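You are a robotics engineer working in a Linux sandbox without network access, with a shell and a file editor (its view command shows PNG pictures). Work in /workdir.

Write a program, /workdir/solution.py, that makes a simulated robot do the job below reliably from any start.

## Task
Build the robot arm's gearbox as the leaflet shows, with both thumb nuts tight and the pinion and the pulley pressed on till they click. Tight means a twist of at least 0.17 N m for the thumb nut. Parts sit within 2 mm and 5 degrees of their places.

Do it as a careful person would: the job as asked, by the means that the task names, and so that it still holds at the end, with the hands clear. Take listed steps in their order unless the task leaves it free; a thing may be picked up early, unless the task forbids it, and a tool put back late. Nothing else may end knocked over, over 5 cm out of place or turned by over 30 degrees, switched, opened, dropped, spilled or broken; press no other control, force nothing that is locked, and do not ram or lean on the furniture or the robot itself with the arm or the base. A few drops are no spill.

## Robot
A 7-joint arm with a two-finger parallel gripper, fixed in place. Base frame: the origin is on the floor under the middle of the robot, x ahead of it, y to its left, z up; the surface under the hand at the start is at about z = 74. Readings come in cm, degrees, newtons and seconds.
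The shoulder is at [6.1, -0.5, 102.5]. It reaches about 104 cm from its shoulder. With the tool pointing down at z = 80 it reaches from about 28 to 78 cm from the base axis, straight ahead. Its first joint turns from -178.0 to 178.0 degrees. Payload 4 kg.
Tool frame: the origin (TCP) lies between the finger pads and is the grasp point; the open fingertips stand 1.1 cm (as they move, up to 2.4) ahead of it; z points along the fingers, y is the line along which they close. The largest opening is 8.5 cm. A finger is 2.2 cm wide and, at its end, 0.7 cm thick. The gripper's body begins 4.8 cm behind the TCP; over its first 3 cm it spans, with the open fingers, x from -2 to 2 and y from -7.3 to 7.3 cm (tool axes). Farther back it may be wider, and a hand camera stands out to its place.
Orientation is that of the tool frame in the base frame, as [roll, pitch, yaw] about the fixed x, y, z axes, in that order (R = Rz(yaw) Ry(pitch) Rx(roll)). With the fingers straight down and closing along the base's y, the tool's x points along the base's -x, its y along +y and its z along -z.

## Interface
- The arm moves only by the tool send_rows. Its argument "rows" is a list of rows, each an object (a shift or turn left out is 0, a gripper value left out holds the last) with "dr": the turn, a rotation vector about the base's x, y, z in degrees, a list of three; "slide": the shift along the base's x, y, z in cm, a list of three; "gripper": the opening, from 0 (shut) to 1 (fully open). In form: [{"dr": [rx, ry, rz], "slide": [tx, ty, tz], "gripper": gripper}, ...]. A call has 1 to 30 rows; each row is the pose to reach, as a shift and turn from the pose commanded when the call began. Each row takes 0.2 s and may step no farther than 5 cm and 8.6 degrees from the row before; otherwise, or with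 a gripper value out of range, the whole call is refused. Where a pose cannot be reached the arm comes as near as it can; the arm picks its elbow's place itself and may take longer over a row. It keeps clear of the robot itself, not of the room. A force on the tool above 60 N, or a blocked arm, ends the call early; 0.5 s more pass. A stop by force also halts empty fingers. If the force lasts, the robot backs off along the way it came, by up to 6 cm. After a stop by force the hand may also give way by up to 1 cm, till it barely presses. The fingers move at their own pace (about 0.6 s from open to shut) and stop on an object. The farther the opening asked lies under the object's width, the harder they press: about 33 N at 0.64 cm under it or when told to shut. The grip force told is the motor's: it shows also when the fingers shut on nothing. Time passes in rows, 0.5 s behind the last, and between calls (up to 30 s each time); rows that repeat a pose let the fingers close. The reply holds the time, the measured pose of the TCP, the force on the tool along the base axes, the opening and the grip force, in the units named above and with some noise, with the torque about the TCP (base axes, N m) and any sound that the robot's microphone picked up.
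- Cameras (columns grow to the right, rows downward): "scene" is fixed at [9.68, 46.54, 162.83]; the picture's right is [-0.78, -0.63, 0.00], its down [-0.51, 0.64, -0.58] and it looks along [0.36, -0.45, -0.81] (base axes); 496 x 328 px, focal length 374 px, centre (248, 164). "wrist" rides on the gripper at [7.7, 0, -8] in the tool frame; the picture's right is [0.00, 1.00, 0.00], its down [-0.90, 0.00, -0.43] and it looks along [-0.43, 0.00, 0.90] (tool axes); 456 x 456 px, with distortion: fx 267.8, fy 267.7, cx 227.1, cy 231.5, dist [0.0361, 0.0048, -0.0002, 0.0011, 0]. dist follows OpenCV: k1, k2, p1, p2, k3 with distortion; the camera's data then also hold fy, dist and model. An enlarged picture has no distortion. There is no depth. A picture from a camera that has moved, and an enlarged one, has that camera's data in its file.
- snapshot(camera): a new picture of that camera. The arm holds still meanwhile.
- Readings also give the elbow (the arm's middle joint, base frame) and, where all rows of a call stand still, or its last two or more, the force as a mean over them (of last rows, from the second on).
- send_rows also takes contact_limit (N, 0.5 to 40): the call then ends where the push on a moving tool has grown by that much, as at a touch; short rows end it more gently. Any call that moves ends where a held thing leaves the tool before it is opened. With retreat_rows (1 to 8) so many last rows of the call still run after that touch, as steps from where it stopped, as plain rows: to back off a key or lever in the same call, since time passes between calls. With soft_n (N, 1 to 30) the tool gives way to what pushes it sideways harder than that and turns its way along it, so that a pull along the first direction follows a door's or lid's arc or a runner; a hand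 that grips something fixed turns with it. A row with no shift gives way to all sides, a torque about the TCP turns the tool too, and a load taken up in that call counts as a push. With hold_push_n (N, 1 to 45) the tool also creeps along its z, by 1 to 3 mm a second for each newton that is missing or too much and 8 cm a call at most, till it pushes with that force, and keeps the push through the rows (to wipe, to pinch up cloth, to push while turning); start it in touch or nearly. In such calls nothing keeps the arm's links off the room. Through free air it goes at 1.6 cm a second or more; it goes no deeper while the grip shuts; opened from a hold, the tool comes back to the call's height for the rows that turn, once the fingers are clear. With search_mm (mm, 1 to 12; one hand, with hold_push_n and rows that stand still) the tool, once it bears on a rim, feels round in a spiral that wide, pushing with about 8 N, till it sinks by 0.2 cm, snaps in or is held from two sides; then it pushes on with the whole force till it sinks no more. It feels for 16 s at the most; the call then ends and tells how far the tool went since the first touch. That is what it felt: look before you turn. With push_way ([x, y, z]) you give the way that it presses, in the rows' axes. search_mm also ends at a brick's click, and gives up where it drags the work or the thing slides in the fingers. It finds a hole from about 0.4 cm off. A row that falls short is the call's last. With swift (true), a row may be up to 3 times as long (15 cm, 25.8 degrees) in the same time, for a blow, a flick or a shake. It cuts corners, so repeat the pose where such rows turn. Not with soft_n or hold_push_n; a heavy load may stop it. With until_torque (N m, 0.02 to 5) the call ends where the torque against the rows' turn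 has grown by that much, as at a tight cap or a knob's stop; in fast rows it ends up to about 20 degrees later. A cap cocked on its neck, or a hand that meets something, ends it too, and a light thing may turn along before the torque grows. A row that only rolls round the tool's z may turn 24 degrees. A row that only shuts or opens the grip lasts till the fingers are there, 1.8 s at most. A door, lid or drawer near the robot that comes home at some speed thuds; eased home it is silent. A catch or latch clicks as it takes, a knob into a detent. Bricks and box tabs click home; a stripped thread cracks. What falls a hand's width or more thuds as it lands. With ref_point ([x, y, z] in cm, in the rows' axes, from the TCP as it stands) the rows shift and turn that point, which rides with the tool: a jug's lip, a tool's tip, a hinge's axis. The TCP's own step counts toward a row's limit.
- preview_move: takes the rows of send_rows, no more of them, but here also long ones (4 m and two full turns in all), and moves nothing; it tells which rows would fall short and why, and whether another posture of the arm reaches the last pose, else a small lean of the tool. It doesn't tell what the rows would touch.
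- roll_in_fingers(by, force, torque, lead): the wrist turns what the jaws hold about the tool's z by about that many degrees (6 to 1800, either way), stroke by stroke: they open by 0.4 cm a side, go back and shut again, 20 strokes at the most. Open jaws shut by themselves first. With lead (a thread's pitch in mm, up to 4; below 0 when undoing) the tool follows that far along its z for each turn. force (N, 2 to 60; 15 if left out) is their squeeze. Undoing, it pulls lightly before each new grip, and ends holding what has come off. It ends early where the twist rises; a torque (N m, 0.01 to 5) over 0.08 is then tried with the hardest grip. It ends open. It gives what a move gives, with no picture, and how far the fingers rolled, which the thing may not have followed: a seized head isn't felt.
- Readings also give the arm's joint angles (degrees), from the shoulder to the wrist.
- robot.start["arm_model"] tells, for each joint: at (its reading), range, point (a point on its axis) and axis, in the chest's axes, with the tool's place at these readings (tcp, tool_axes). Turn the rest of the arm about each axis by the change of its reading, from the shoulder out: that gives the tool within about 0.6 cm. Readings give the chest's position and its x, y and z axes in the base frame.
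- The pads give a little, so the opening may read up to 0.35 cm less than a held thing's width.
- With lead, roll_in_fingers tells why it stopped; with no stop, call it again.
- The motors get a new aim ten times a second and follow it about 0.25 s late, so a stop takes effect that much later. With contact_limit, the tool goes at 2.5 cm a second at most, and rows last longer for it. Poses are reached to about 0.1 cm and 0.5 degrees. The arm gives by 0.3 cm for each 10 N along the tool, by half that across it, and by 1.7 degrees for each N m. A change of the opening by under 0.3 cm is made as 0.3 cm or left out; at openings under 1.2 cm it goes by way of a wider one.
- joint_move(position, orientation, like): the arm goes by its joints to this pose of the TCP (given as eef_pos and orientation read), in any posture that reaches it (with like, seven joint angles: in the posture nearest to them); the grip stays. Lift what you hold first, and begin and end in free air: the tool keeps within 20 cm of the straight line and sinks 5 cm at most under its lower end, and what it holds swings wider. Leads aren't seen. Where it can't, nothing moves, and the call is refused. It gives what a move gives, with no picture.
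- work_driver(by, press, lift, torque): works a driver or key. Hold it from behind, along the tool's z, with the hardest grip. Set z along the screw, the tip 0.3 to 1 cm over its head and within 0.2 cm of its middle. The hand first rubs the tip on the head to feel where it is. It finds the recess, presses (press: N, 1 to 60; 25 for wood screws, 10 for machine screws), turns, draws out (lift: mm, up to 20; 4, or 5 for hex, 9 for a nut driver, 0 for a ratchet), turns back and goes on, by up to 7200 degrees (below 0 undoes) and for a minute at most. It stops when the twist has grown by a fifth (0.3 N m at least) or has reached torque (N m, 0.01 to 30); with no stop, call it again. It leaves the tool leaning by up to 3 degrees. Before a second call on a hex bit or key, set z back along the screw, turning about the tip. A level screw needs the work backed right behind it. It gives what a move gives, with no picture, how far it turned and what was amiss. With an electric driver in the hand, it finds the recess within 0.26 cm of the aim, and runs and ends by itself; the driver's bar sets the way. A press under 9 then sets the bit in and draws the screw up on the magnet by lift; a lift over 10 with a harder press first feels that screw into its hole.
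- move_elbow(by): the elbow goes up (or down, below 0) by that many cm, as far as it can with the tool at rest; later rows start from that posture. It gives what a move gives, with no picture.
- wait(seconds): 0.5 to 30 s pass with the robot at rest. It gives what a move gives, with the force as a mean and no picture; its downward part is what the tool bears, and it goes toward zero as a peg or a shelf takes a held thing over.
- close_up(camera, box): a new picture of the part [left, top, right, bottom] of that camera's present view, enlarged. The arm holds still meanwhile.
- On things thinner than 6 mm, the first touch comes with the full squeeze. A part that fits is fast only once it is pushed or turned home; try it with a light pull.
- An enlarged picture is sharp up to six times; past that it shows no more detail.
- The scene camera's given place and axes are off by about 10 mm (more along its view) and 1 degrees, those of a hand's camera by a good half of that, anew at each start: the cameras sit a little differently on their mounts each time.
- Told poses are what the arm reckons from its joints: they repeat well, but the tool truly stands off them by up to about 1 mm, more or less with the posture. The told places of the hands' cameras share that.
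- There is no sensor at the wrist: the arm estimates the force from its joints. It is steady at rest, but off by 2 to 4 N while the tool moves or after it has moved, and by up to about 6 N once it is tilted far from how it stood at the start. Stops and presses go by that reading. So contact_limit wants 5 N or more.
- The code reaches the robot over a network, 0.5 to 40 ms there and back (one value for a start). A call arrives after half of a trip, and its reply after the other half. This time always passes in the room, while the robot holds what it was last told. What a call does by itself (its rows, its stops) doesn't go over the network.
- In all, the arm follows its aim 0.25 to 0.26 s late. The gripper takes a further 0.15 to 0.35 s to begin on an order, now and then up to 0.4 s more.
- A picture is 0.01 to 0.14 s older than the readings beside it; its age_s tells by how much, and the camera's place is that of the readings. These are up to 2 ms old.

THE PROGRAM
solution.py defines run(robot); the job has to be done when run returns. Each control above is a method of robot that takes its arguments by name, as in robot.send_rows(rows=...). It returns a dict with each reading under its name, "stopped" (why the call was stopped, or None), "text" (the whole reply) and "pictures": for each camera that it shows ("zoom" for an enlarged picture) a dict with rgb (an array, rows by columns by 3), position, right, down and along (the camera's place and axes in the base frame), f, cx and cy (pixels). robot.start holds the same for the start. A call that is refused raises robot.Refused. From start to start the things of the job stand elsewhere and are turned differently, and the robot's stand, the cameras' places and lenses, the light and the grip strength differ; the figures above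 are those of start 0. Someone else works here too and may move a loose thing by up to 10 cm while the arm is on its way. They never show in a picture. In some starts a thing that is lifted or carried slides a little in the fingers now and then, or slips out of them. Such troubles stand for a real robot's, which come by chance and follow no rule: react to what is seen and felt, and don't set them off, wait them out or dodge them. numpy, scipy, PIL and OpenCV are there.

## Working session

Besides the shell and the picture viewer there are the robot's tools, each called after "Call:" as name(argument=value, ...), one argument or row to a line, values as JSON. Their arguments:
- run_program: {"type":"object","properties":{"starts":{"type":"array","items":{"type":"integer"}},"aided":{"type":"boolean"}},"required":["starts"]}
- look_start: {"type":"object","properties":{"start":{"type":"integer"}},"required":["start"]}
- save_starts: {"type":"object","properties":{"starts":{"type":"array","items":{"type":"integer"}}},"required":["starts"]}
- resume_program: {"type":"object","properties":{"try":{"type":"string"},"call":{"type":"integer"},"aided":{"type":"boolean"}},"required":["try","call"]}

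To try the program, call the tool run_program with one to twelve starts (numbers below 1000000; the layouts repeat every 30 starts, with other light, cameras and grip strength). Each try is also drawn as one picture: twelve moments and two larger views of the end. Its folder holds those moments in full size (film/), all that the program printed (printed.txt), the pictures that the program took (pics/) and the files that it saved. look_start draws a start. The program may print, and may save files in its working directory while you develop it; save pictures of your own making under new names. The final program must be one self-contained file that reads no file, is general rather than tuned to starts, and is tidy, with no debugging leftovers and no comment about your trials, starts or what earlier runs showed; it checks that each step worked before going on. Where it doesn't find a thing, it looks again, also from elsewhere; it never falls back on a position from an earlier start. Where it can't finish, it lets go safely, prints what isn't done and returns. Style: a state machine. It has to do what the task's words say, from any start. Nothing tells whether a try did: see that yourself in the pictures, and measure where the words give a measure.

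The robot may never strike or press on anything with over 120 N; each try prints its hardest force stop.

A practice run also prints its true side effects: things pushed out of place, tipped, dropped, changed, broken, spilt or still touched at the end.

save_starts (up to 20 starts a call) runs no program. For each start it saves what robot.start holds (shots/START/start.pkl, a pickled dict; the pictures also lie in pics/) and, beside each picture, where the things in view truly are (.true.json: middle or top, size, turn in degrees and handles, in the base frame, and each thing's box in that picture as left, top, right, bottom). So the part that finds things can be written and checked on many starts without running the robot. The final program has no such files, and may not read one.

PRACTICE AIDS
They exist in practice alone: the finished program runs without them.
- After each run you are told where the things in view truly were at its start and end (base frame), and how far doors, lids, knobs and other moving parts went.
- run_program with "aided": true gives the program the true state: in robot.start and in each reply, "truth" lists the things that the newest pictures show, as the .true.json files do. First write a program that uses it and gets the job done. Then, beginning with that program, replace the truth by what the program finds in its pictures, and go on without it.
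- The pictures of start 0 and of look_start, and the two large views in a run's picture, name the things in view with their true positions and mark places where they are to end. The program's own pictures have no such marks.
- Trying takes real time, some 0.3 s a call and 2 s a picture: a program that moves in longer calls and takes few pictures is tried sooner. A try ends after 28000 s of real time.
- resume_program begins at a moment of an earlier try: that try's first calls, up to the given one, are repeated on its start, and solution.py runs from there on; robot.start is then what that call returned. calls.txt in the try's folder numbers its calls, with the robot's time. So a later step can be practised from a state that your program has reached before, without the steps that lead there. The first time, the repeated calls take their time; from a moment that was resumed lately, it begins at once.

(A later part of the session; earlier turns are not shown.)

View /workdir/pics/m98_1.png

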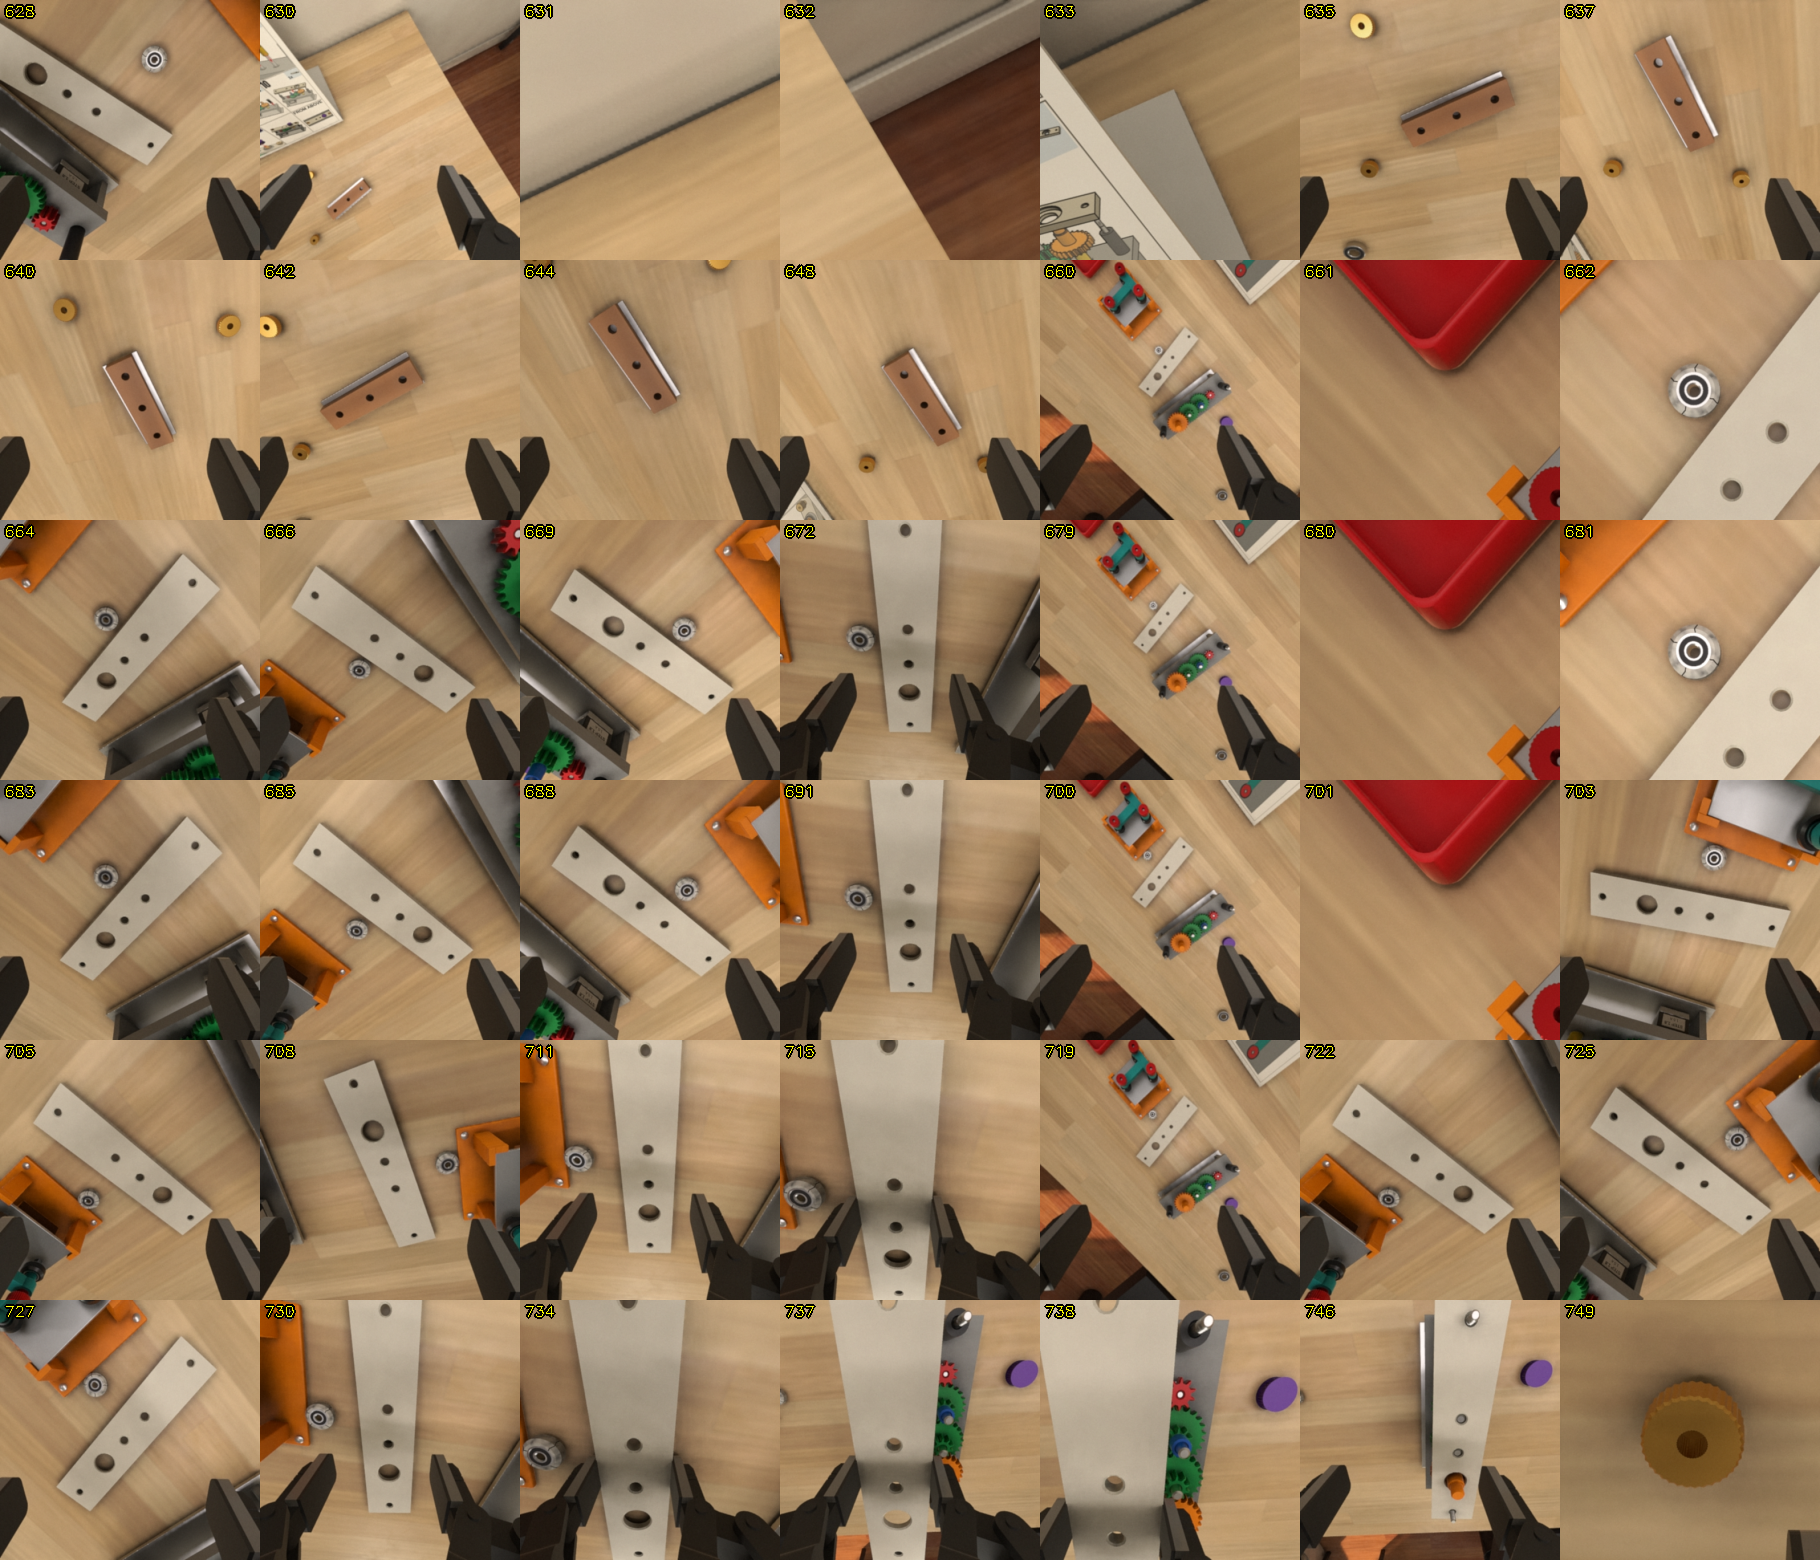

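```bash
cd /workdir/dev; cat p5_room.py
```

```text
# ---------------------------------------------------------------- room to move

CARRY_HEIGHT = TABLE + 14.0
JAW_ROOM, TIGHT_JAW_ROOM = 1.4, 0.6
FULL_COVER, EDGE_COVER = 0.6, 0.35
OFF_TABLE = 0.15
LEANS = (-37, -30, -22, -15, -8, 0, 8, 16, 24, 32, 40, 47, 53)
# The hand's lean in a drag, and which edge of the fingertips lies on the part.
DRAGS = ((0, 0), (0, 1), (0, -1), (12, -1), (-12, 1), (24, -1), (-24, 1), (36, -1), (46, -1), (10, 0.6), (20, 0.3))

# How high the fingertips stand over a standing part's foot, and its width between them.
GRIPS = {
    "pinion": (0.3, 2.27), "axle": (2.8, 0.8), "double gear": (1.25, 2.27), "output gear": (1.3, 1.64),
    "short spacer": (0.3, 1.4), "long spacer": (0.9, 1.4), "pillar": (1.7, 1.7), "bridge": (0.25, 4.8),
    "thumb nut": (0.45, 2.14), "bearing": (0.5, 3.47), "pulley": (0.25, 3.36),
}
# The stretch of a toppled part that is gripped, its width there, and the tilt from which it drops onto its foot.
WAISTS = {
    "pinion": (0, 1.4, 2.25, 35), "axle": (1.5, 4.3, 0.8, 2), "double gear": (0, 1.0, 5.03, 55),
    "output gear": (0, 1.0, 5.03, 50), "short spacer": (0, 1.2, 1.4, 28), "long spacer": (0, 2.4, 1.4, 15),
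    "pillar": (0.5, 3.2, 1.7, 12), "bridge": (0, 1.0, 4.8, 30), "thumb nut": (0.5, 1.4, 2.14, 20),
    "bearing": (0, 1.0, 3.47, 50), "pulley": (0, 1.4, 3.36, 42),
}


class Grasp(NamedTuple):
    cost: float
    station: tuple
    width: float
    opening: float


def upright_lean(load):
    """The lean of the hand at which the part in it stands upright."""
    return math.degrees(math.atan2(load.axes[0, 2], -load.axes[2, 2]))


def laying(kind, axis):
    """The lean at which to set down a part held with this axis, and a cost of over 2 if it will not stand.

    A part that cannot be brought upright in one go is laid on its side.
    """
    leans, basin = np.arange(LEANS[0], LEANS[-1] + 0.1, 0.5), WAISTS[kind][3]
    cosines = axis[0] * np.sin(np.radians(leans)) - axis[2] * np.cos(np.radians(leans))
    tilts = np.degrees(np.arccos(np.clip(np.abs(cosines) if kind in SYMMETRIC else cosines, -1, 1)))
    costs = np.where(tilts <= basin, 0.6 * tilts / basin, 2 + np.minimum(np.abs(tilts - 90) / 20, 1.5))
    costs += np.abs(leans) / 150
    return leans[costs.argmin()], costs.min()


def tips_over_floor(tips, points, lean):
    """How high the fingertips' lower corners stand over the lowest of the points, all in tool axes."""
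    up = hand_axes(0, lean)[2]
    return tips @ up - 1.1 * abs(up[0]) - (points @ up).min()


def finger_places(part, marks, axes, leans):
    """Where fingertips cover the marks and keep off the table at the first lean and, if they can, at the last.

    Gives the fullest hold and one with either edge of the fingers, each as cost and place.
    """
    middle, points = marks.mean(0), np.vstack(part.hulls()) @ axes
    shifts = np.mgrid[-2:2.01:0.05, 0:1, -0.5:1.5:0.05].reshape(3, -1).T
    depths = shifts[:, None] - (marks - middle) @ axes
    share = np.clip(np.minimum(1.1 - np.abs(depths[..., 0]), depths[..., 2]) / 0.3, 0, 1).mean(1)
    cover = share * 2 * np.linalg.norm(marks[0] - middle)
    first, last = (np.maximum(OFF_TABLE - tips_over_floor(middle @ axes + shifts, points, lean), 0) for lean in leans)
    merit = share - 20 * first - 0.9 * last - 0.05 * np.linalg.norm(shifts, axis=1)
    outward = shifts @ axes.T @ np.cross(axes[:, 1], UP)
    for side, wanted in ((0, FULL_COVER), (1, EDGE_COVER), (-1, EDGE_COVER)):
        best = np.argmax(merit + 5 * np.minimum(cover, wanted) + 1.5 * side * outward)
        if cover[best] > 0.07:
            yield 0.5 * abs(side) + last[best] - min(cover[best], 0.8), middle + axes @ shifts[best]


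def standing_holds(part):
    """Ways (cost, fingertips' place, yaw, lean, width) to hold a part that stands.

    Leaning fingers would barely cover the flat bearing at its usual grip, so they take it at its foot.
    """
    tips, width = GRIPS[part.kind]
    pitch = {"bridge": 180, "pinion": 36, "double gear": 36}.get(part.kind, 10)
    for lean, yaw in itertools.product((0, 8, 16, 22, 28, 34, 40, 46, -8, -16, -22),
                                       part.yaw + np.arange(0, 360, pitch)):
        side, height = math.copysign(1, lean), OFF_TABLE if lean and part.kind == "bearing" else tips
        corner = part.world([0, 0, height]) - side * heading(yaw) * max(1.1 - abs(lean) / 35, 0.45)
        yield abs(lean) / 50 + 0.5 * bool(lean), corner + hand_axes(yaw, lean)[:, 0] * side * 1.1, yaw, lean, width


def toppled_holds(part):
    """The same for a toppled part: across its axis to right it, or by its ends to lay it elsewhere."""
    low, high, width, _ = WAISTS[part.kind]
    axis, height = part.axes[:, 2], HEIGHTS[part.kind]
    marks = part.world(np.outer(np.linspace(low, high, 16), UP))
    holds = [(bearing_of(axis) + way, marks, width) for way in range(0, 360, 180 if part.tilt < 176 else 20)]
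    if abs(part.tilt - 90) < 12 and "gear" not in part.kind:
        marks = part.world([height / 2 * UP + 0.35 * width * heading(angle) for angle in range(0, 360, 30)])
        holds += [(bearing_of(axis) + way, marks, height) for way in (90, -90)]
    for (yaw, marks, width), lean in itertools.product(holds, LEANS):
        axes = hand_axes(yaw, lean)
        last_lean, cost = laying(part.kind, axis @ axes)
        for extra, tips in finger_places(part, marks, axes, (lean, last_lean)):
            yield cost + extra + abs(lean) / 150, tips, yaw, lean, width


class Room:
    """What is known to stand on the table, and ways for the hand that keep clear of it."""

    def __init__(self):
        self.things = []

    def having(self, *kinds):
        return [thing for thing in self.things if thing.kind in kinds]

    def forget(self, *things):
        self.things = [thing for thing in self.things if thing not in things]

    def obstacles(self, without=()):
        """Rows of point and the berth that it is given. The leaflet gets one above its foot."""
        clouds = [(thing.world(thing.shape.cloud), float(thing.kind == "leaflet"))
                  for thing in self.things if thing not in without]
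        return np.vstack([np.zeros((0, 4))] + [
            np.column_stack([points, np.clip((points[:, 2] - TABLE - 3) / 4, 0, berth)]) for points, berth in clouds])

    @staticmethod
    def clearance(obstacles, bodies, position, axes):
        """How near some bodies, given in tool axes, come to the obstacles, up to 3 cm."""
        points, nearest = (obstacles[:, :3] - position) @ axes, 3.0
        for body in bodies:
            local, (low, high) = body.local(points), body.shape.boxes
            near = ((local > low.min(0) - 4) & (local < high.max(0) + 4)).all(1)
            if near.any():
                local = local[near, None]
                gaps = np.linalg.norm(np.maximum(np.maximum(low - local, local - high), 0), axis=2).min(1)
                nearest = min(nearest, (gaps - obstacles[near, 3]).min())
        return nearest

    def route(self, start, end, opening, load=None):
        """Stations that lead up, over everything and down to the end, or None. load is in tool axes."""
        end = (end[0], azimuth(end[0]) + wrap(end[1] - azimuth(end[0])), end[2])
        if posture(end[0], hand_axes(*end[1:])) is None:
            return None
        bodies, obstacles = [hand_body(opening)] + [load] * (load is not None), self.obstacles()
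        corners = np.vstack([points for body in bodies for points in body.hulls()])
        level = CARRY_HEIGHT - min((corners @ hand_axes(0, lean)[2]).min() for lean in (start[2], end[2]))
        gaps = [self.clearance(obstacles, bodies, point, hand_axes(yaw, lean)) for point, yaw, lean in (start, end)]
        margin = min(0.5, min(gaps) - 0.15)
        if gaps[1] < 0.05:
            return None

        def free(*stations):
            return all(posture(*pose, leeway=1) is not None and self.clearance(obstacles, bodies, *pose) > margin
                       for a, b in zip(stations, stations[1:]) for pose in arc(a, b, 1.0))

        def exits(station, detours):
            point, yaw, lean = station
            over = within_reach(at_height(point, max(point[2], level)), yaw, lean)
            ways = [[over]]
            for rise, out, aside in detours:
                place = SHOULDER + min(apart(point, SHOULDER), out) * heading(azimuth(point) + aside)
                inside = within_reach(at_height(place, max(point[2], level + rise)), yaw + aside, lean)
                ways += [[over, inside], [inside]]
            return [way for way in ways if free(station, *way)]

        if apart(start[0], end[0]) < 8 and free(start, end):
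            return [end]
        for detours in ([], [(0, 58, 0), (0, 50, 0)], list(itertools.product((0, 10), (70, 54, 42), (0, 12, -12)))):
            for out, back in itertools.product(exits(start, detours), exits(end, detours)):
                if free(out[-1], back[-1]):
                    return [*out, *back[::-1], end]
        return None

    def grasps(self, part, suits=lambda yaw: True):
        """The ways in which the fingers can close on a part, the best first."""
        obstacles, found = self.obstacles([part]), []
        for cost, tips, yaw, lean, width in toppled_holds(part) if part.toppled else standing_holds(part):
            axes = hand_axes(yaw, lean)
            position = tips - axes[:, 2] * tip_reach(width)
            if posture(position, axes) is None or posture(position + 3.5 * UP, axes) is None:
                continue
            cost += abs(wrap(yaw - azimuth(part.position))) / 300 + 1.5 * (not suits(yaw))
            for opening in (width + JAW_ROOM, width + TIGHT_JAW_ROOM):
                gap = min(self.clearance(obstacles, [hand_body(opening)], position + rise * UP, axes)
                          for rise in (0, 1.5, 3))
                if gap > 0.1:
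                    found.append(Grasp(cost - min(gap, 0.8 if part.toppled else 1.5), (position, yaw, lean),
                                       width, opening))
                    break
                cost += 0.5
        return sorted(found, key=lambda grasp: grasp.cost)[:12]

    def shoves(self, part):
        """Ways (station, shift) to drag a part by its top to where it can be gripped, the best first."""
        obstacles, top, stations, found = self.obstacles([part]), at_height(part.middle, part.top), [], []

        def free(position, yaw, lean):
            return all(posture(place, hand_axes(yaw, lean)) is not None
                       and self.clearance(obstacles, [hand_body(0)], place, hand_axes(yaw, lean)) > 0.25
                       for place in (position, position + 2.5 * UP))

        for lean, edge in DRAGS:
            for yaw in azimuth(top) + np.array(sorted(range(-150, 151, 10), key=abs)):
                stations.append((top - hand_axes(yaw, lean) @ [1.1 * edge, 0, tip_reach(0)], yaw, lean))
        stations = [station for station in stations if free(*station)]
        for distance, way in itertools.product((2.5, 4.5, 7.0), range(0, 360, 30)):
            path = np.outer(np.linspace(0, distance, 6), heading(way))
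            gaps = [self.clearance(obstacles, [part], shift, np.eye(3)) for shift in path]
            if gaps[1] < min(gaps[0], 0.3) or min(gaps[2:]) < 0.3:
                continue
            station = next(((position, yaw, lean) for position, yaw, lean in stations
                            if all(free(position + shift, yaw, lean) for shift in path[::-2])), None)
            grasps = station and self.grasps(part.moved(path[-1]))
            if grasps:
                rolling = np.linalg.norm(np.cross(part.axes[:, 2], heading(way))) * part.toppled
                found.append((grasps[0].cost + distance / 6 + rolling - gaps[-1] / 6, station, path[-1]))
        return [entry[1:] for entry in sorted(found, key=lambda entry: entry[0])]

    def free_stands(self, load, width, near):
        """Stations at which the held part is set down on a free place, the best first."""
        lean, cost = laying(load.kind, load.axes[:, 2])
        obstacles, points, found = self.obstacles(), np.vstack(load.hulls()), []
        height = max(OFF_TABLE - tips_over_floor(tip_reach(width) * UP, points, lean), 0)
        length, lying = load.axes[:, 0 if load.kind == "bridge" else 2], cost > 2 or load.kind == "bridge"
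        bodies = hand_body(width + JAW_ROOM), load
        for around, out in itertools.product(range(-44, 61, 4), range(34, 66, 3)):
            place = at_height(SHOULDER + out * heading(around), TABLE + height)
            free = np.hypot(*(obstacles[:, :2] - place[:2]).T).min() - min(RADII[load.kind], 2.5)
            for way in (0, 40, -40, 90, -90, 120, -120) if place[0] > 35 and free > 1.5 else ():
                axes = hand_axes(around + way, lean)
                position = place - at_height(axes @ load.middle, (points @ axes[2]).min())
                if posture(position, axes) is None or posture(position + 6 * UP, axes) is None:
                    continue
                gaps = [self.clearance(obstacles, [body], position, axes) for body in bodies]
                awkward = lying * (4 * abs(axes @ length @ heading(around)) + abs(out - 55) / 3)
                if min(gaps) > 1.0:
                    found.append((apart(place, near) / 20 + abs(way) / 400 + awkward - gaps[1]
                                  - min(free, 9.0 if cost > 2 else 5.0), (position, around + way, lean)))
        return [station for _, station in sorted(found, key=lambda entry: entry[0])[:12]]
```

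```bash
cd /workdir/dev; cat p3_vision.py; cat p4_eyes.py
```

```text
# ---------------------------------------------------------------- pictures

class View:
    """A picture and its camera. mount holds the camera's shift and turn against its told place."""

    def __init__(self, picture, mount):
        self.rgb = np.ascontiguousarray(picture["rgb"], np.uint8)
        self.size = np.array(self.rgb.shape[1::-1])
        self.focal = np.array([picture["f"], picture.get("fy", picture["f"])], float)
        self.centre = np.array([picture["cx"], picture["cy"]], float)
        self.dist = np.array(picture.get("dist", np.zeros(5)), float)
        self.told_eye = np.array(picture["position"], float)
        self.told_axes = Rotation.from_matrix(
            np.column_stack([picture["right"], picture["down"], picture["along"]])).as_matrix()
        self.tone = cv2.GaussianBlur(np.log(self.rgb.astype(np.float32) + 20), (0, 0), 0.8)
        self.blind = np.zeros(self.rgb.shape[:2], bool)
        self.grains = {}
        self.remount(mount)

    def remount(self, mount):
        self.eye = self.told_eye + self.told_axes @ mount[:3]
        self.axes = self.told_axes @ turn(mount[3:])

    def shrunk(self, factor):
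        """The same view with fewer pixels."""
        view = copy.copy(self)
        view.size = np.round(self.size / factor).astype(int)
        view.rgb, view.tone = (cv2.resize(image, tuple(view.size), interpolation=cv2.INTER_AREA)
                               for image in (self.rgb, self.tone))
        share = view.size / self.size
        view.focal, view.centre, view.grains = self.focal * share, (self.centre + 0.5) * share - 0.5, {}
        return view

    def bend(self, flat):
        x, y = flat[..., 0], flat[..., 1]
        k1, k2, p1, p2, k3 = self.dist
        r2 = np.minimum(x * x + y * y, 3.0)
        gain = 1 + r2 * (k1 + r2 * (k2 + r2 * k3))
        return np.stack([x * gain + 2 * p1 * x * y + p2 * (r2 + 2 * x * x),
                         y * gain + p1 * (r2 + 2 * y * y) + 2 * p2 * x * y], -1)

    def project(self, points):
        local = (np.asarray(points, float) - self.eye) @ self.axes
        flat = local[..., :2] / np.maximum(local[..., 2:], 0.5)
        return (self.bend(flat) if self.dist.any() else flat) * self.focal + self.centre

    def rays(self, pixels):
        flat = seen = (np.asarray(pixels, float) - self.centre) / self.focal
        for _ in range(6 if self.dist.any() else 0):
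            flat = flat + seen - self.bend(flat)
        return unit(np.concatenate([flat, np.ones_like(flat[..., :1])], -1) @ self.axes.T)

    def meet(self, pixels, point, normal=UP):
        """Where the pixels' rays meet a plane."""
        rays = self.rays(pixels)
        return self.eye + rays * (((point - self.eye) @ normal) / (rays @ normal))[..., None]

    def shows(self, pixels, border=2):
        return ((pixels >= border) & (pixels < self.size - 1 - border)).all(-1)

    def clear(self, pixels, things=()):
        """Which pixels show the table's surroundings, and none of the things."""
        blind = self.blind | self.cover(things, 2) if things else self.blind
        column, row = np.moveaxis(np.clip(pixels, 0, self.size - 1).astype(int), -1, 0)
        return self.shows(pixels, 4) & ~blind[row, column]

    def scale(self, point):
        """Pixels per cm at a point."""
        return self.focal[0] / max((point - self.eye) @ self.axes[:, 2], 1.0)

    def sample(self, image, pixels):
        return cv2.remap(image, pixels.astype(np.float32), None, cv2.INTER_LINEAR,
                         borderMode=cv2.BORDER_REPLICATE)

    def outline(self, points, tangents):
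        """The pixels of edge points and the edges' directions there."""
        pixels = self.project(points)
        return pixels, unit(self.project(points + 1e-3 * tangents) - pixels + 1e-12)

    def cover(self, things, margin=0):
        """A mask of what the things cover, widened by some pixels."""
        mask = np.zeros(self.rgb.shape[:2], np.uint8)
        for thing in things:
            for points in thing.hulls():
                pixels = np.clip(self.project(points), -4000, 4000).round().astype(np.int32)
                cv2.fillConvexPoly(mask, cv2.convexHull(pixels), 1)
        return cv2.dilate(mask, disc(margin)) > 0

    def grain(self, shrink):
        if shrink not in self.grains:
            small = cv2.resize(self.tone, None, fx=1 / shrink, fy=1 / shrink, interpolation=cv2.INTER_AREA)
            self.grains[shrink] = edge_grain(small)
        return self.grains[shrink]


def disc(radius):
    size = 2 * int(round(radius)) + 1
    return cv2.getStructuringElement(cv2.MORPH_ELLIPSE, (size, size))


def edge_grain(tone, clear=...):
    """Each pixel's edge direction as a doubled angle, as long as the edge is clear."""
    gx, gy = cv2.Scharr(tone, cv2.CV_32F, 1, 0) / 32, cv2.Scharr(tone, cv2.CV_32F, 0, 1) / 32
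    power = (gx * gx + gy * gy).sum(2)
    floor = max(6 * float(np.median(np.append(power[clear], 0))), 4e-4)
    grain = np.dstack([(gy * gy - gx * gx).sum(2), -2 * (gx * gy).sum(2)]) / (power + floor)[..., None]
    return cv2.GaussianBlur(grain, (0, 0), 0.7)


def stencil(pixels, ways, weights):
    """Edges drawn in the manner of edge_grain, and the drawing's top left pixel."""
    corner = np.floor(pixels.min(0)).astype(int)
    cells = np.round(pixels - corner).astype(int)
    drawing = np.zeros((*(cells.max(0)[::-1] + 1), 2), np.float32)
    doubled = np.column_stack([ways[:, 0] ** 2 - ways[:, 1] ** 2, 2 * ways[:, 0] * ways[:, 1]])
    np.add.at(drawing, (cells[:, 1], cells[:, 0]), doubled * (weights / weights.sum())[:, None])
    return drawing, corner


def match(view, guesses, reach, screens=(), normal=UP):
    """Slides each guess in a plane by up to reach; gives the one whose edges fit the picture best."""
    scale = view.scale(guesses[0].middle)
    shrink, best = max(1, round(scale / 30)), None
    grain, room = view.grain(shrink), max(1, round(reach * scale / shrink))
    for guess in guesses:
        points, tangents, weights = guess.edges(view.eye, screens)
        pixels, ways = view.outline(points, tangents)
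        near = view.shows(pixels, -room * shrink)
        if near.sum() < 12:
            continue
        drawing, corner = stencil((pixels[near] + 0.5) / shrink - 0.5, ways[near], weights[near])
        size = tuple(int(n) + 2 * room for n in drawing.shape[1::-1])
        window = cv2.warpAffine(grain, np.float32([[1, 0, room - corner[0]], [0, 1, room - corner[1]]]),
                                size, flags=cv2.INTER_NEAREST)
        _, score, _, spot = cv2.minMaxLoc(cv2.matchTemplate(window, drawing, cv2.TM_CCORR))
        if best is None or score > best.score:
            anchor = points[near].mean(0)
            pixel = view.project(anchor) + (np.array(spot) - room) * shrink
            best = guess.moved(view.meet(pixel, anchor, normal) - anchor)
            best.score = score
    return best or guesses[0].moved()


def find_edges(view, points, tangents, reach):
    """Looks across each edge for the picture's edge: its pixel, the normal and how clear it is."""
    pixels, ways = view.outline(points, tangents)
    normals = ways[:, ::-1] * [1, -1]
    steps = np.arange(-math.ceil(2 * reach) - 2, math.ceil(2 * reach) + 3) / 2
    across = pixels[:, None] + steps[:, None] * normals[:, None]
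    strips = [view.sample(view.tone, across + k * ways[:, None]) for k in (-1.2, 0.0, 1.2)]
    profile = sum(strips) / 3
    slope = np.linalg.norm(profile[:, 2:] - profile[:, :-2], axis=2)
    askew = np.linalg.norm(strips[2] - strips[0], axis=2)[:, 1:-1] / 2.4
    steps = steps[1:-1]
    peaks = (slope[:, 1:-1] >= slope[:, :-2]) & (slope[:, 1:-1] > slope[:, 2:])
    merit = peaks * np.sqrt(slope[:, 1:-1]) * np.exp(-0.5 * (steps[1:-1] / reach) ** 2)
    rows, k = np.arange(len(pixels)), merit.argmax(1) + 1
    before, top, after = slope[rows, k - 1], slope[rows, k], slope[rows, k + 1]
    offset = steps[k] + np.clip(0.25 * (before - after) / np.minimum(before - 2 * top + after, -1e-9), -0.3, 0.3)
    clear = top ** 2 / (top ** 2 + 6 * askew[rows, k] ** 2 + 0.02 ** 2)
    return pixels + offset[:, None] * normals, normals, clear * peaks.any(1) * view.shows(pixels, 3)


def refine(views, thing, slack, basis=np.eye(3), screens=(), prior=None):
    """Fits a thing to the edges in the views.

    slack tells how far it may plausibly lie from the prior: three shifts and three turns,
    along and about the columns of basis. Zero holds that freedom still.
    """
    slack, prior = np.maximum(np.array(slack, float), 1e-4), prior or thing
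    for reach in (0.07, 0.05, 0.035, 0.03):
        pivot = thing.middle
        off = np.r_[(pivot - prior.middle) @ basis, turn_vector(thing.axes @ prior.axes.T) @ basis]
        rows, gaps, trust, total, agreed = [], [], [], 1e-9, 0.0
        for view in views:
            points, tangents, weights = thing.edges(view.eye, screens)
            if not len(points):
                continue
            scale = view.scale(pivot)
            found, normals, clear = find_edges(view, points, tangents, max(reach * scale, 1.5))
            pixels = view.project(points)
            motions = list(basis.T) + [np.radians(np.cross(axis, points - pivot)) for axis in basis.T]
            unit_gap = max(0.01 * scale, 0.5)
            rows.append(np.column_stack([((view.project(points + 1e-3 * motion) - pixels) * normals).sum(1)
                                         for motion in motions]) * 1e3 / unit_gap)
            gaps.append(((found - pixels) * normals).sum(1) / unit_gap)
            trust.append(weights * clear / 6)
            total += (weights * view.shows(pixels, 3)).sum()
            agreed += (weights * clear * np.exp(-0.5 * (gaps[-1] / 1.6) ** 2)).sum()
        if not rows:
            return thing.moved()
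        rows, gaps, trust, step = np.vstack(rows), np.hstack(gaps), np.hstack(trust), np.zeros(6)
        for width in (3.0, 2.0, 1.3, 1.3):
            weight = trust / (1 + ((gaps - rows @ step) / width) ** 2)
            step = np.linalg.solve((rows.T * weight) @ rows + np.diag(slack ** -2),
                                   (rows.T * weight) @ gaps - off * slack ** -2)
        thing = thing.moved(basis @ step[:3], basis @ step[3:], pivot)
        thing.score = agreed / total
    return thing


ON_TABLE = (1.0, 1.0, 0.03, 0, 0, 10.0)


def spins(thing):
    """The thing, turned through one tooth if it has teeth."""
    pitch = TOOTH_PITCH.get(thing.kind)
    if not pitch:
        return [thing]
    return [thing.moved(twist=thing.axes[:, 2] * angle) for angle in np.arange(0, pitch, pitch / 5)]


def phase_small_teeth(view, thing, screens=()):
    """Turns a double gear by whole large teeth till its small teeth fit too."""
    if thing.kind != "double gear":
        return thing
    return match(view, [thing.moved(twist=thing.axes[:, 2] * 15 * k) for k in range(12)], 0.02, screens)


def locate(view, guess, reach, screens=()):
    """The pose of a thing that rests at the guess's height, within reach of it."""
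    thing = match(view, spins(guess), reach, screens)
    thing = match(view, spins(thing), 0.15, screens)
    thing = refine([view], thing, ON_TABLE, screens=screens)
    return refine([view], phase_small_teeth(view, thing, screens), ON_TABLE, screens=screens)


def find_frame(views):
    """Finds the frame by its row of three dark holes, and tells its ends apart by its outline."""
    best = None
    for view in views:
        light = view.tone.mean(2)
        dark = cv2.morphologyEx(light, cv2.MORPH_BLACKHAT, disc(5))
        peaks = (dark == cv2.dilate(dark, disc(4))) & (dark > 0.25)
        pixels = np.argwhere(peaks)[np.argsort(-dark[peaks])[:150], ::-1].astype(float)
        pixels = pixels[view.rays(pixels)[:, 2] < -0.5] if len(pixels) else pixels
        if len(pixels) < 3:
            continue
        spots = view.meet(pixels, (TABLE + PLATE) * UP)
        for i, j in np.argwhere(np.abs(np.linalg.norm(spots[:, None] - spots, axis=2) - 6.8) < 0.6):
            middle = (spots[i] + spots[j]) / 2
            if np.linalg.norm(spots - middle, axis=1).min() > 0.25:
                continue
            yaw, stretch = bearing_of(spots[j] - spots[i]), 6.8 / apart(spots[i], spots[j])
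            beside = view.project([middle + a * heading(yaw) + b * heading(yaw + 90)
                                   for a in (-3.4, -1.7, 0, 1.7, 3.4) for b in (-1.8, 1.8)])
            if np.ptp(view.sample(light, beside[None])) > 0.6:
                continue
            middle = view.eye + (middle - view.eye) * (1 + stretch) / 2
            guess = Thing("frame", middle - AXLES[1] * heading(yaw) - PLATE * UP, turn([0, 0, yaw]))
            guess = match(view, [guess.moved(twist=UP * a, pivot=middle) for a in (-2, -1, 0, 1, 2)], 0.2)
            for _ in range(3):
                guess = refine([view], guess, (1, 1, 1, 0, 0, 3))
            if best is None or guess.score > best.score:
                best = guess
    return best


def hole_pixels(view, frame, reach):
    """The pixels of the three axle holes' middles, or None."""
    holes = Shape()
    for x in AXLES:
        holes.ring(0.41, PLATE, x).ring(0.5, BOSS, x, 0.3).ring(0.85, BOSS, x, 0.2)
    middle = frame.world([AXLES[1], 0, PLATE])
    row = Thing("frame", frame.position, frame.axes, shape=holes)
    row = match(view, [row.moved((middle - view.eye) * grow, UP * angle, middle)
                       for grow in np.arange(-0.09, 0.091, 0.015) for angle in np.arange(-3, 3.1, 1.0)], reach)
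    pixels = []
    for x in AXLES:
        hole = match(view, [Thing("hole", row.world([x, 0, BOSS]))], 0.12)
        hole = refine([view], hole, (1, 1, 0.1, 0, 0, 0))
        pixels.append(view.project(hole.world([0, 0, PLATE - BOSS])))
        if hole.score < 0.3 or not view.shows(pixels[-1], 0.45 * view.scale(hole.position)):
            return None
    return np.array(pixels)


def solve_mount(sightings, frame, mount):
    """The camera mount and the frame pose that explain the holes in all views, and each view's misfit."""
    holes = np.array([[x, 0, PLATE] for x in AXLES])

    def posed(values):
        return Thing("frame", values[6:9], turn([0, 0, values[9]]))

    def misfit(values):
        gaps = [values[:3] / 40, values[3:6] / 40, [(values[8] - TABLE) * 0.4]]
        for view, pixels in sightings:
            view.remount(values[:6])
            points = posed(values).world(holes)
            gap = (view.project(points) - pixels) / view.scale(points[1])
            gaps += [gap.mean(0), 3 * (gap - gap.mean(0)).ravel()]
        return np.concatenate(gaps)

    fit = least_squares(misfit, np.r_[mount, frame.position, frame.yaw], loss="soft_l1", f_scale=0.04)
    return fit.x[:6], posed(fit.x), np.abs(misfit(fit.x)[7:]).reshape(len(sightings), -1).max(1)


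class Eyes:
    """The wrist camera."""

    def __init__(self, robot, arm):
        self.robot, self.arm = robot, arm
        self.mount = np.zeros(6)
        self.lens = View(robot.start["pictures"]["wrist"], self.mount)
        self.place = (self.lens.told_eye - arm.position) @ arm.axes
        self.tilt = arm.axes.T @ self.lens.told_axes

    def expect(self, position, axes):
        """The camera as it would stand at a pose of the tool."""
        view = copy.copy(self.lens)
        view.told_eye, view.told_axes = position + axes @ self.place, axes @ self.tilt
        view.remount(self.mount)
        return view

    def hand(self, view, opening):
        """The fingers, where they stood for a picture."""
        axes = view.told_axes @ self.tilt.T
        return Thing("fingers", view.told_eye - axes @ self.place, axes, shape=finger_shape(opening))

    def snapshot(self):
        """A whole picture, blind from the fingertips down."""
        view = View(self.robot.snapshot(camera="wrist")["pictures"]["wrist"], self.mount)
        tips = self.hand(view, self.arm.width).world([1.5, 0, tip_reach(self.arm.width)])
        view.blind[round(view.project(tips)[1]):] = True
        return view

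    def zoom(self, point, span):
        """An enlarged picture, span wide at the point."""
        view = self.expect(self.arm.position, self.arm.axes)
        half = np.clip(view.scale(point) * span / 2, view.size.min() / 12, view.size.min() / 2 - 1)
        middle = np.clip(view.project(point), half, view.size - 1 - half)
        reply = self.robot.close_up(camera="wrist", box=np.r_[middle - half, middle + half].tolist())
        return View(reply["pictures"]["zoom"], self.mount)

    def calibrate(self, frame, room):
        """Learns how the camera sits from the frame's holes, seen from all round; gives the frame."""
        sightings, frame = [], frame.moved([0, 0, TABLE - frame.position[2]])
        for way, height, lean, back, aside in (
                (0, 22, 0, 0, 0), (-20, 15, 0, 2, 11), (20, 15, 0, 2, -11), (135, 10, 0, 2, 0),
                (70, 28, 0, -4, 0), (0, 13, 15, 2, 0), (-30, 13, -18, 2, 0), (-60, 10, 0, 2, 0),
                (-135, 14, 0, 1, 0)):
            holes = frame.world([AXLES[1], 0, PLATE])
            yaw = azimuth(holes) + way
            place = holes + height * UP - back * heading(yaw) + aside * heading(yaw + 90)
            route = room.route(self.arm.station, (place, yaw, lean), FULL_OPENING)
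            if not route or not self.arm.swing(route, FULL_OPENING):
                continue
            view = self.zoom(holes, 13.0)
            pixels = hole_pixels(view, frame, 2.5)
            if pixels is not None:
                sightings.append((view, pixels))
        while len(sightings) >= 5:
            mount, fitted, misfits = solve_mount(sightings, frame, self.mount)
            note("mount", mount, fitted.position, fitted.yaw, misfits)  # DBG
            if misfits.max() < 0.15:
                self.mount = mount
                return fitted
            del sightings[misfits.argmax()]
        return None
```

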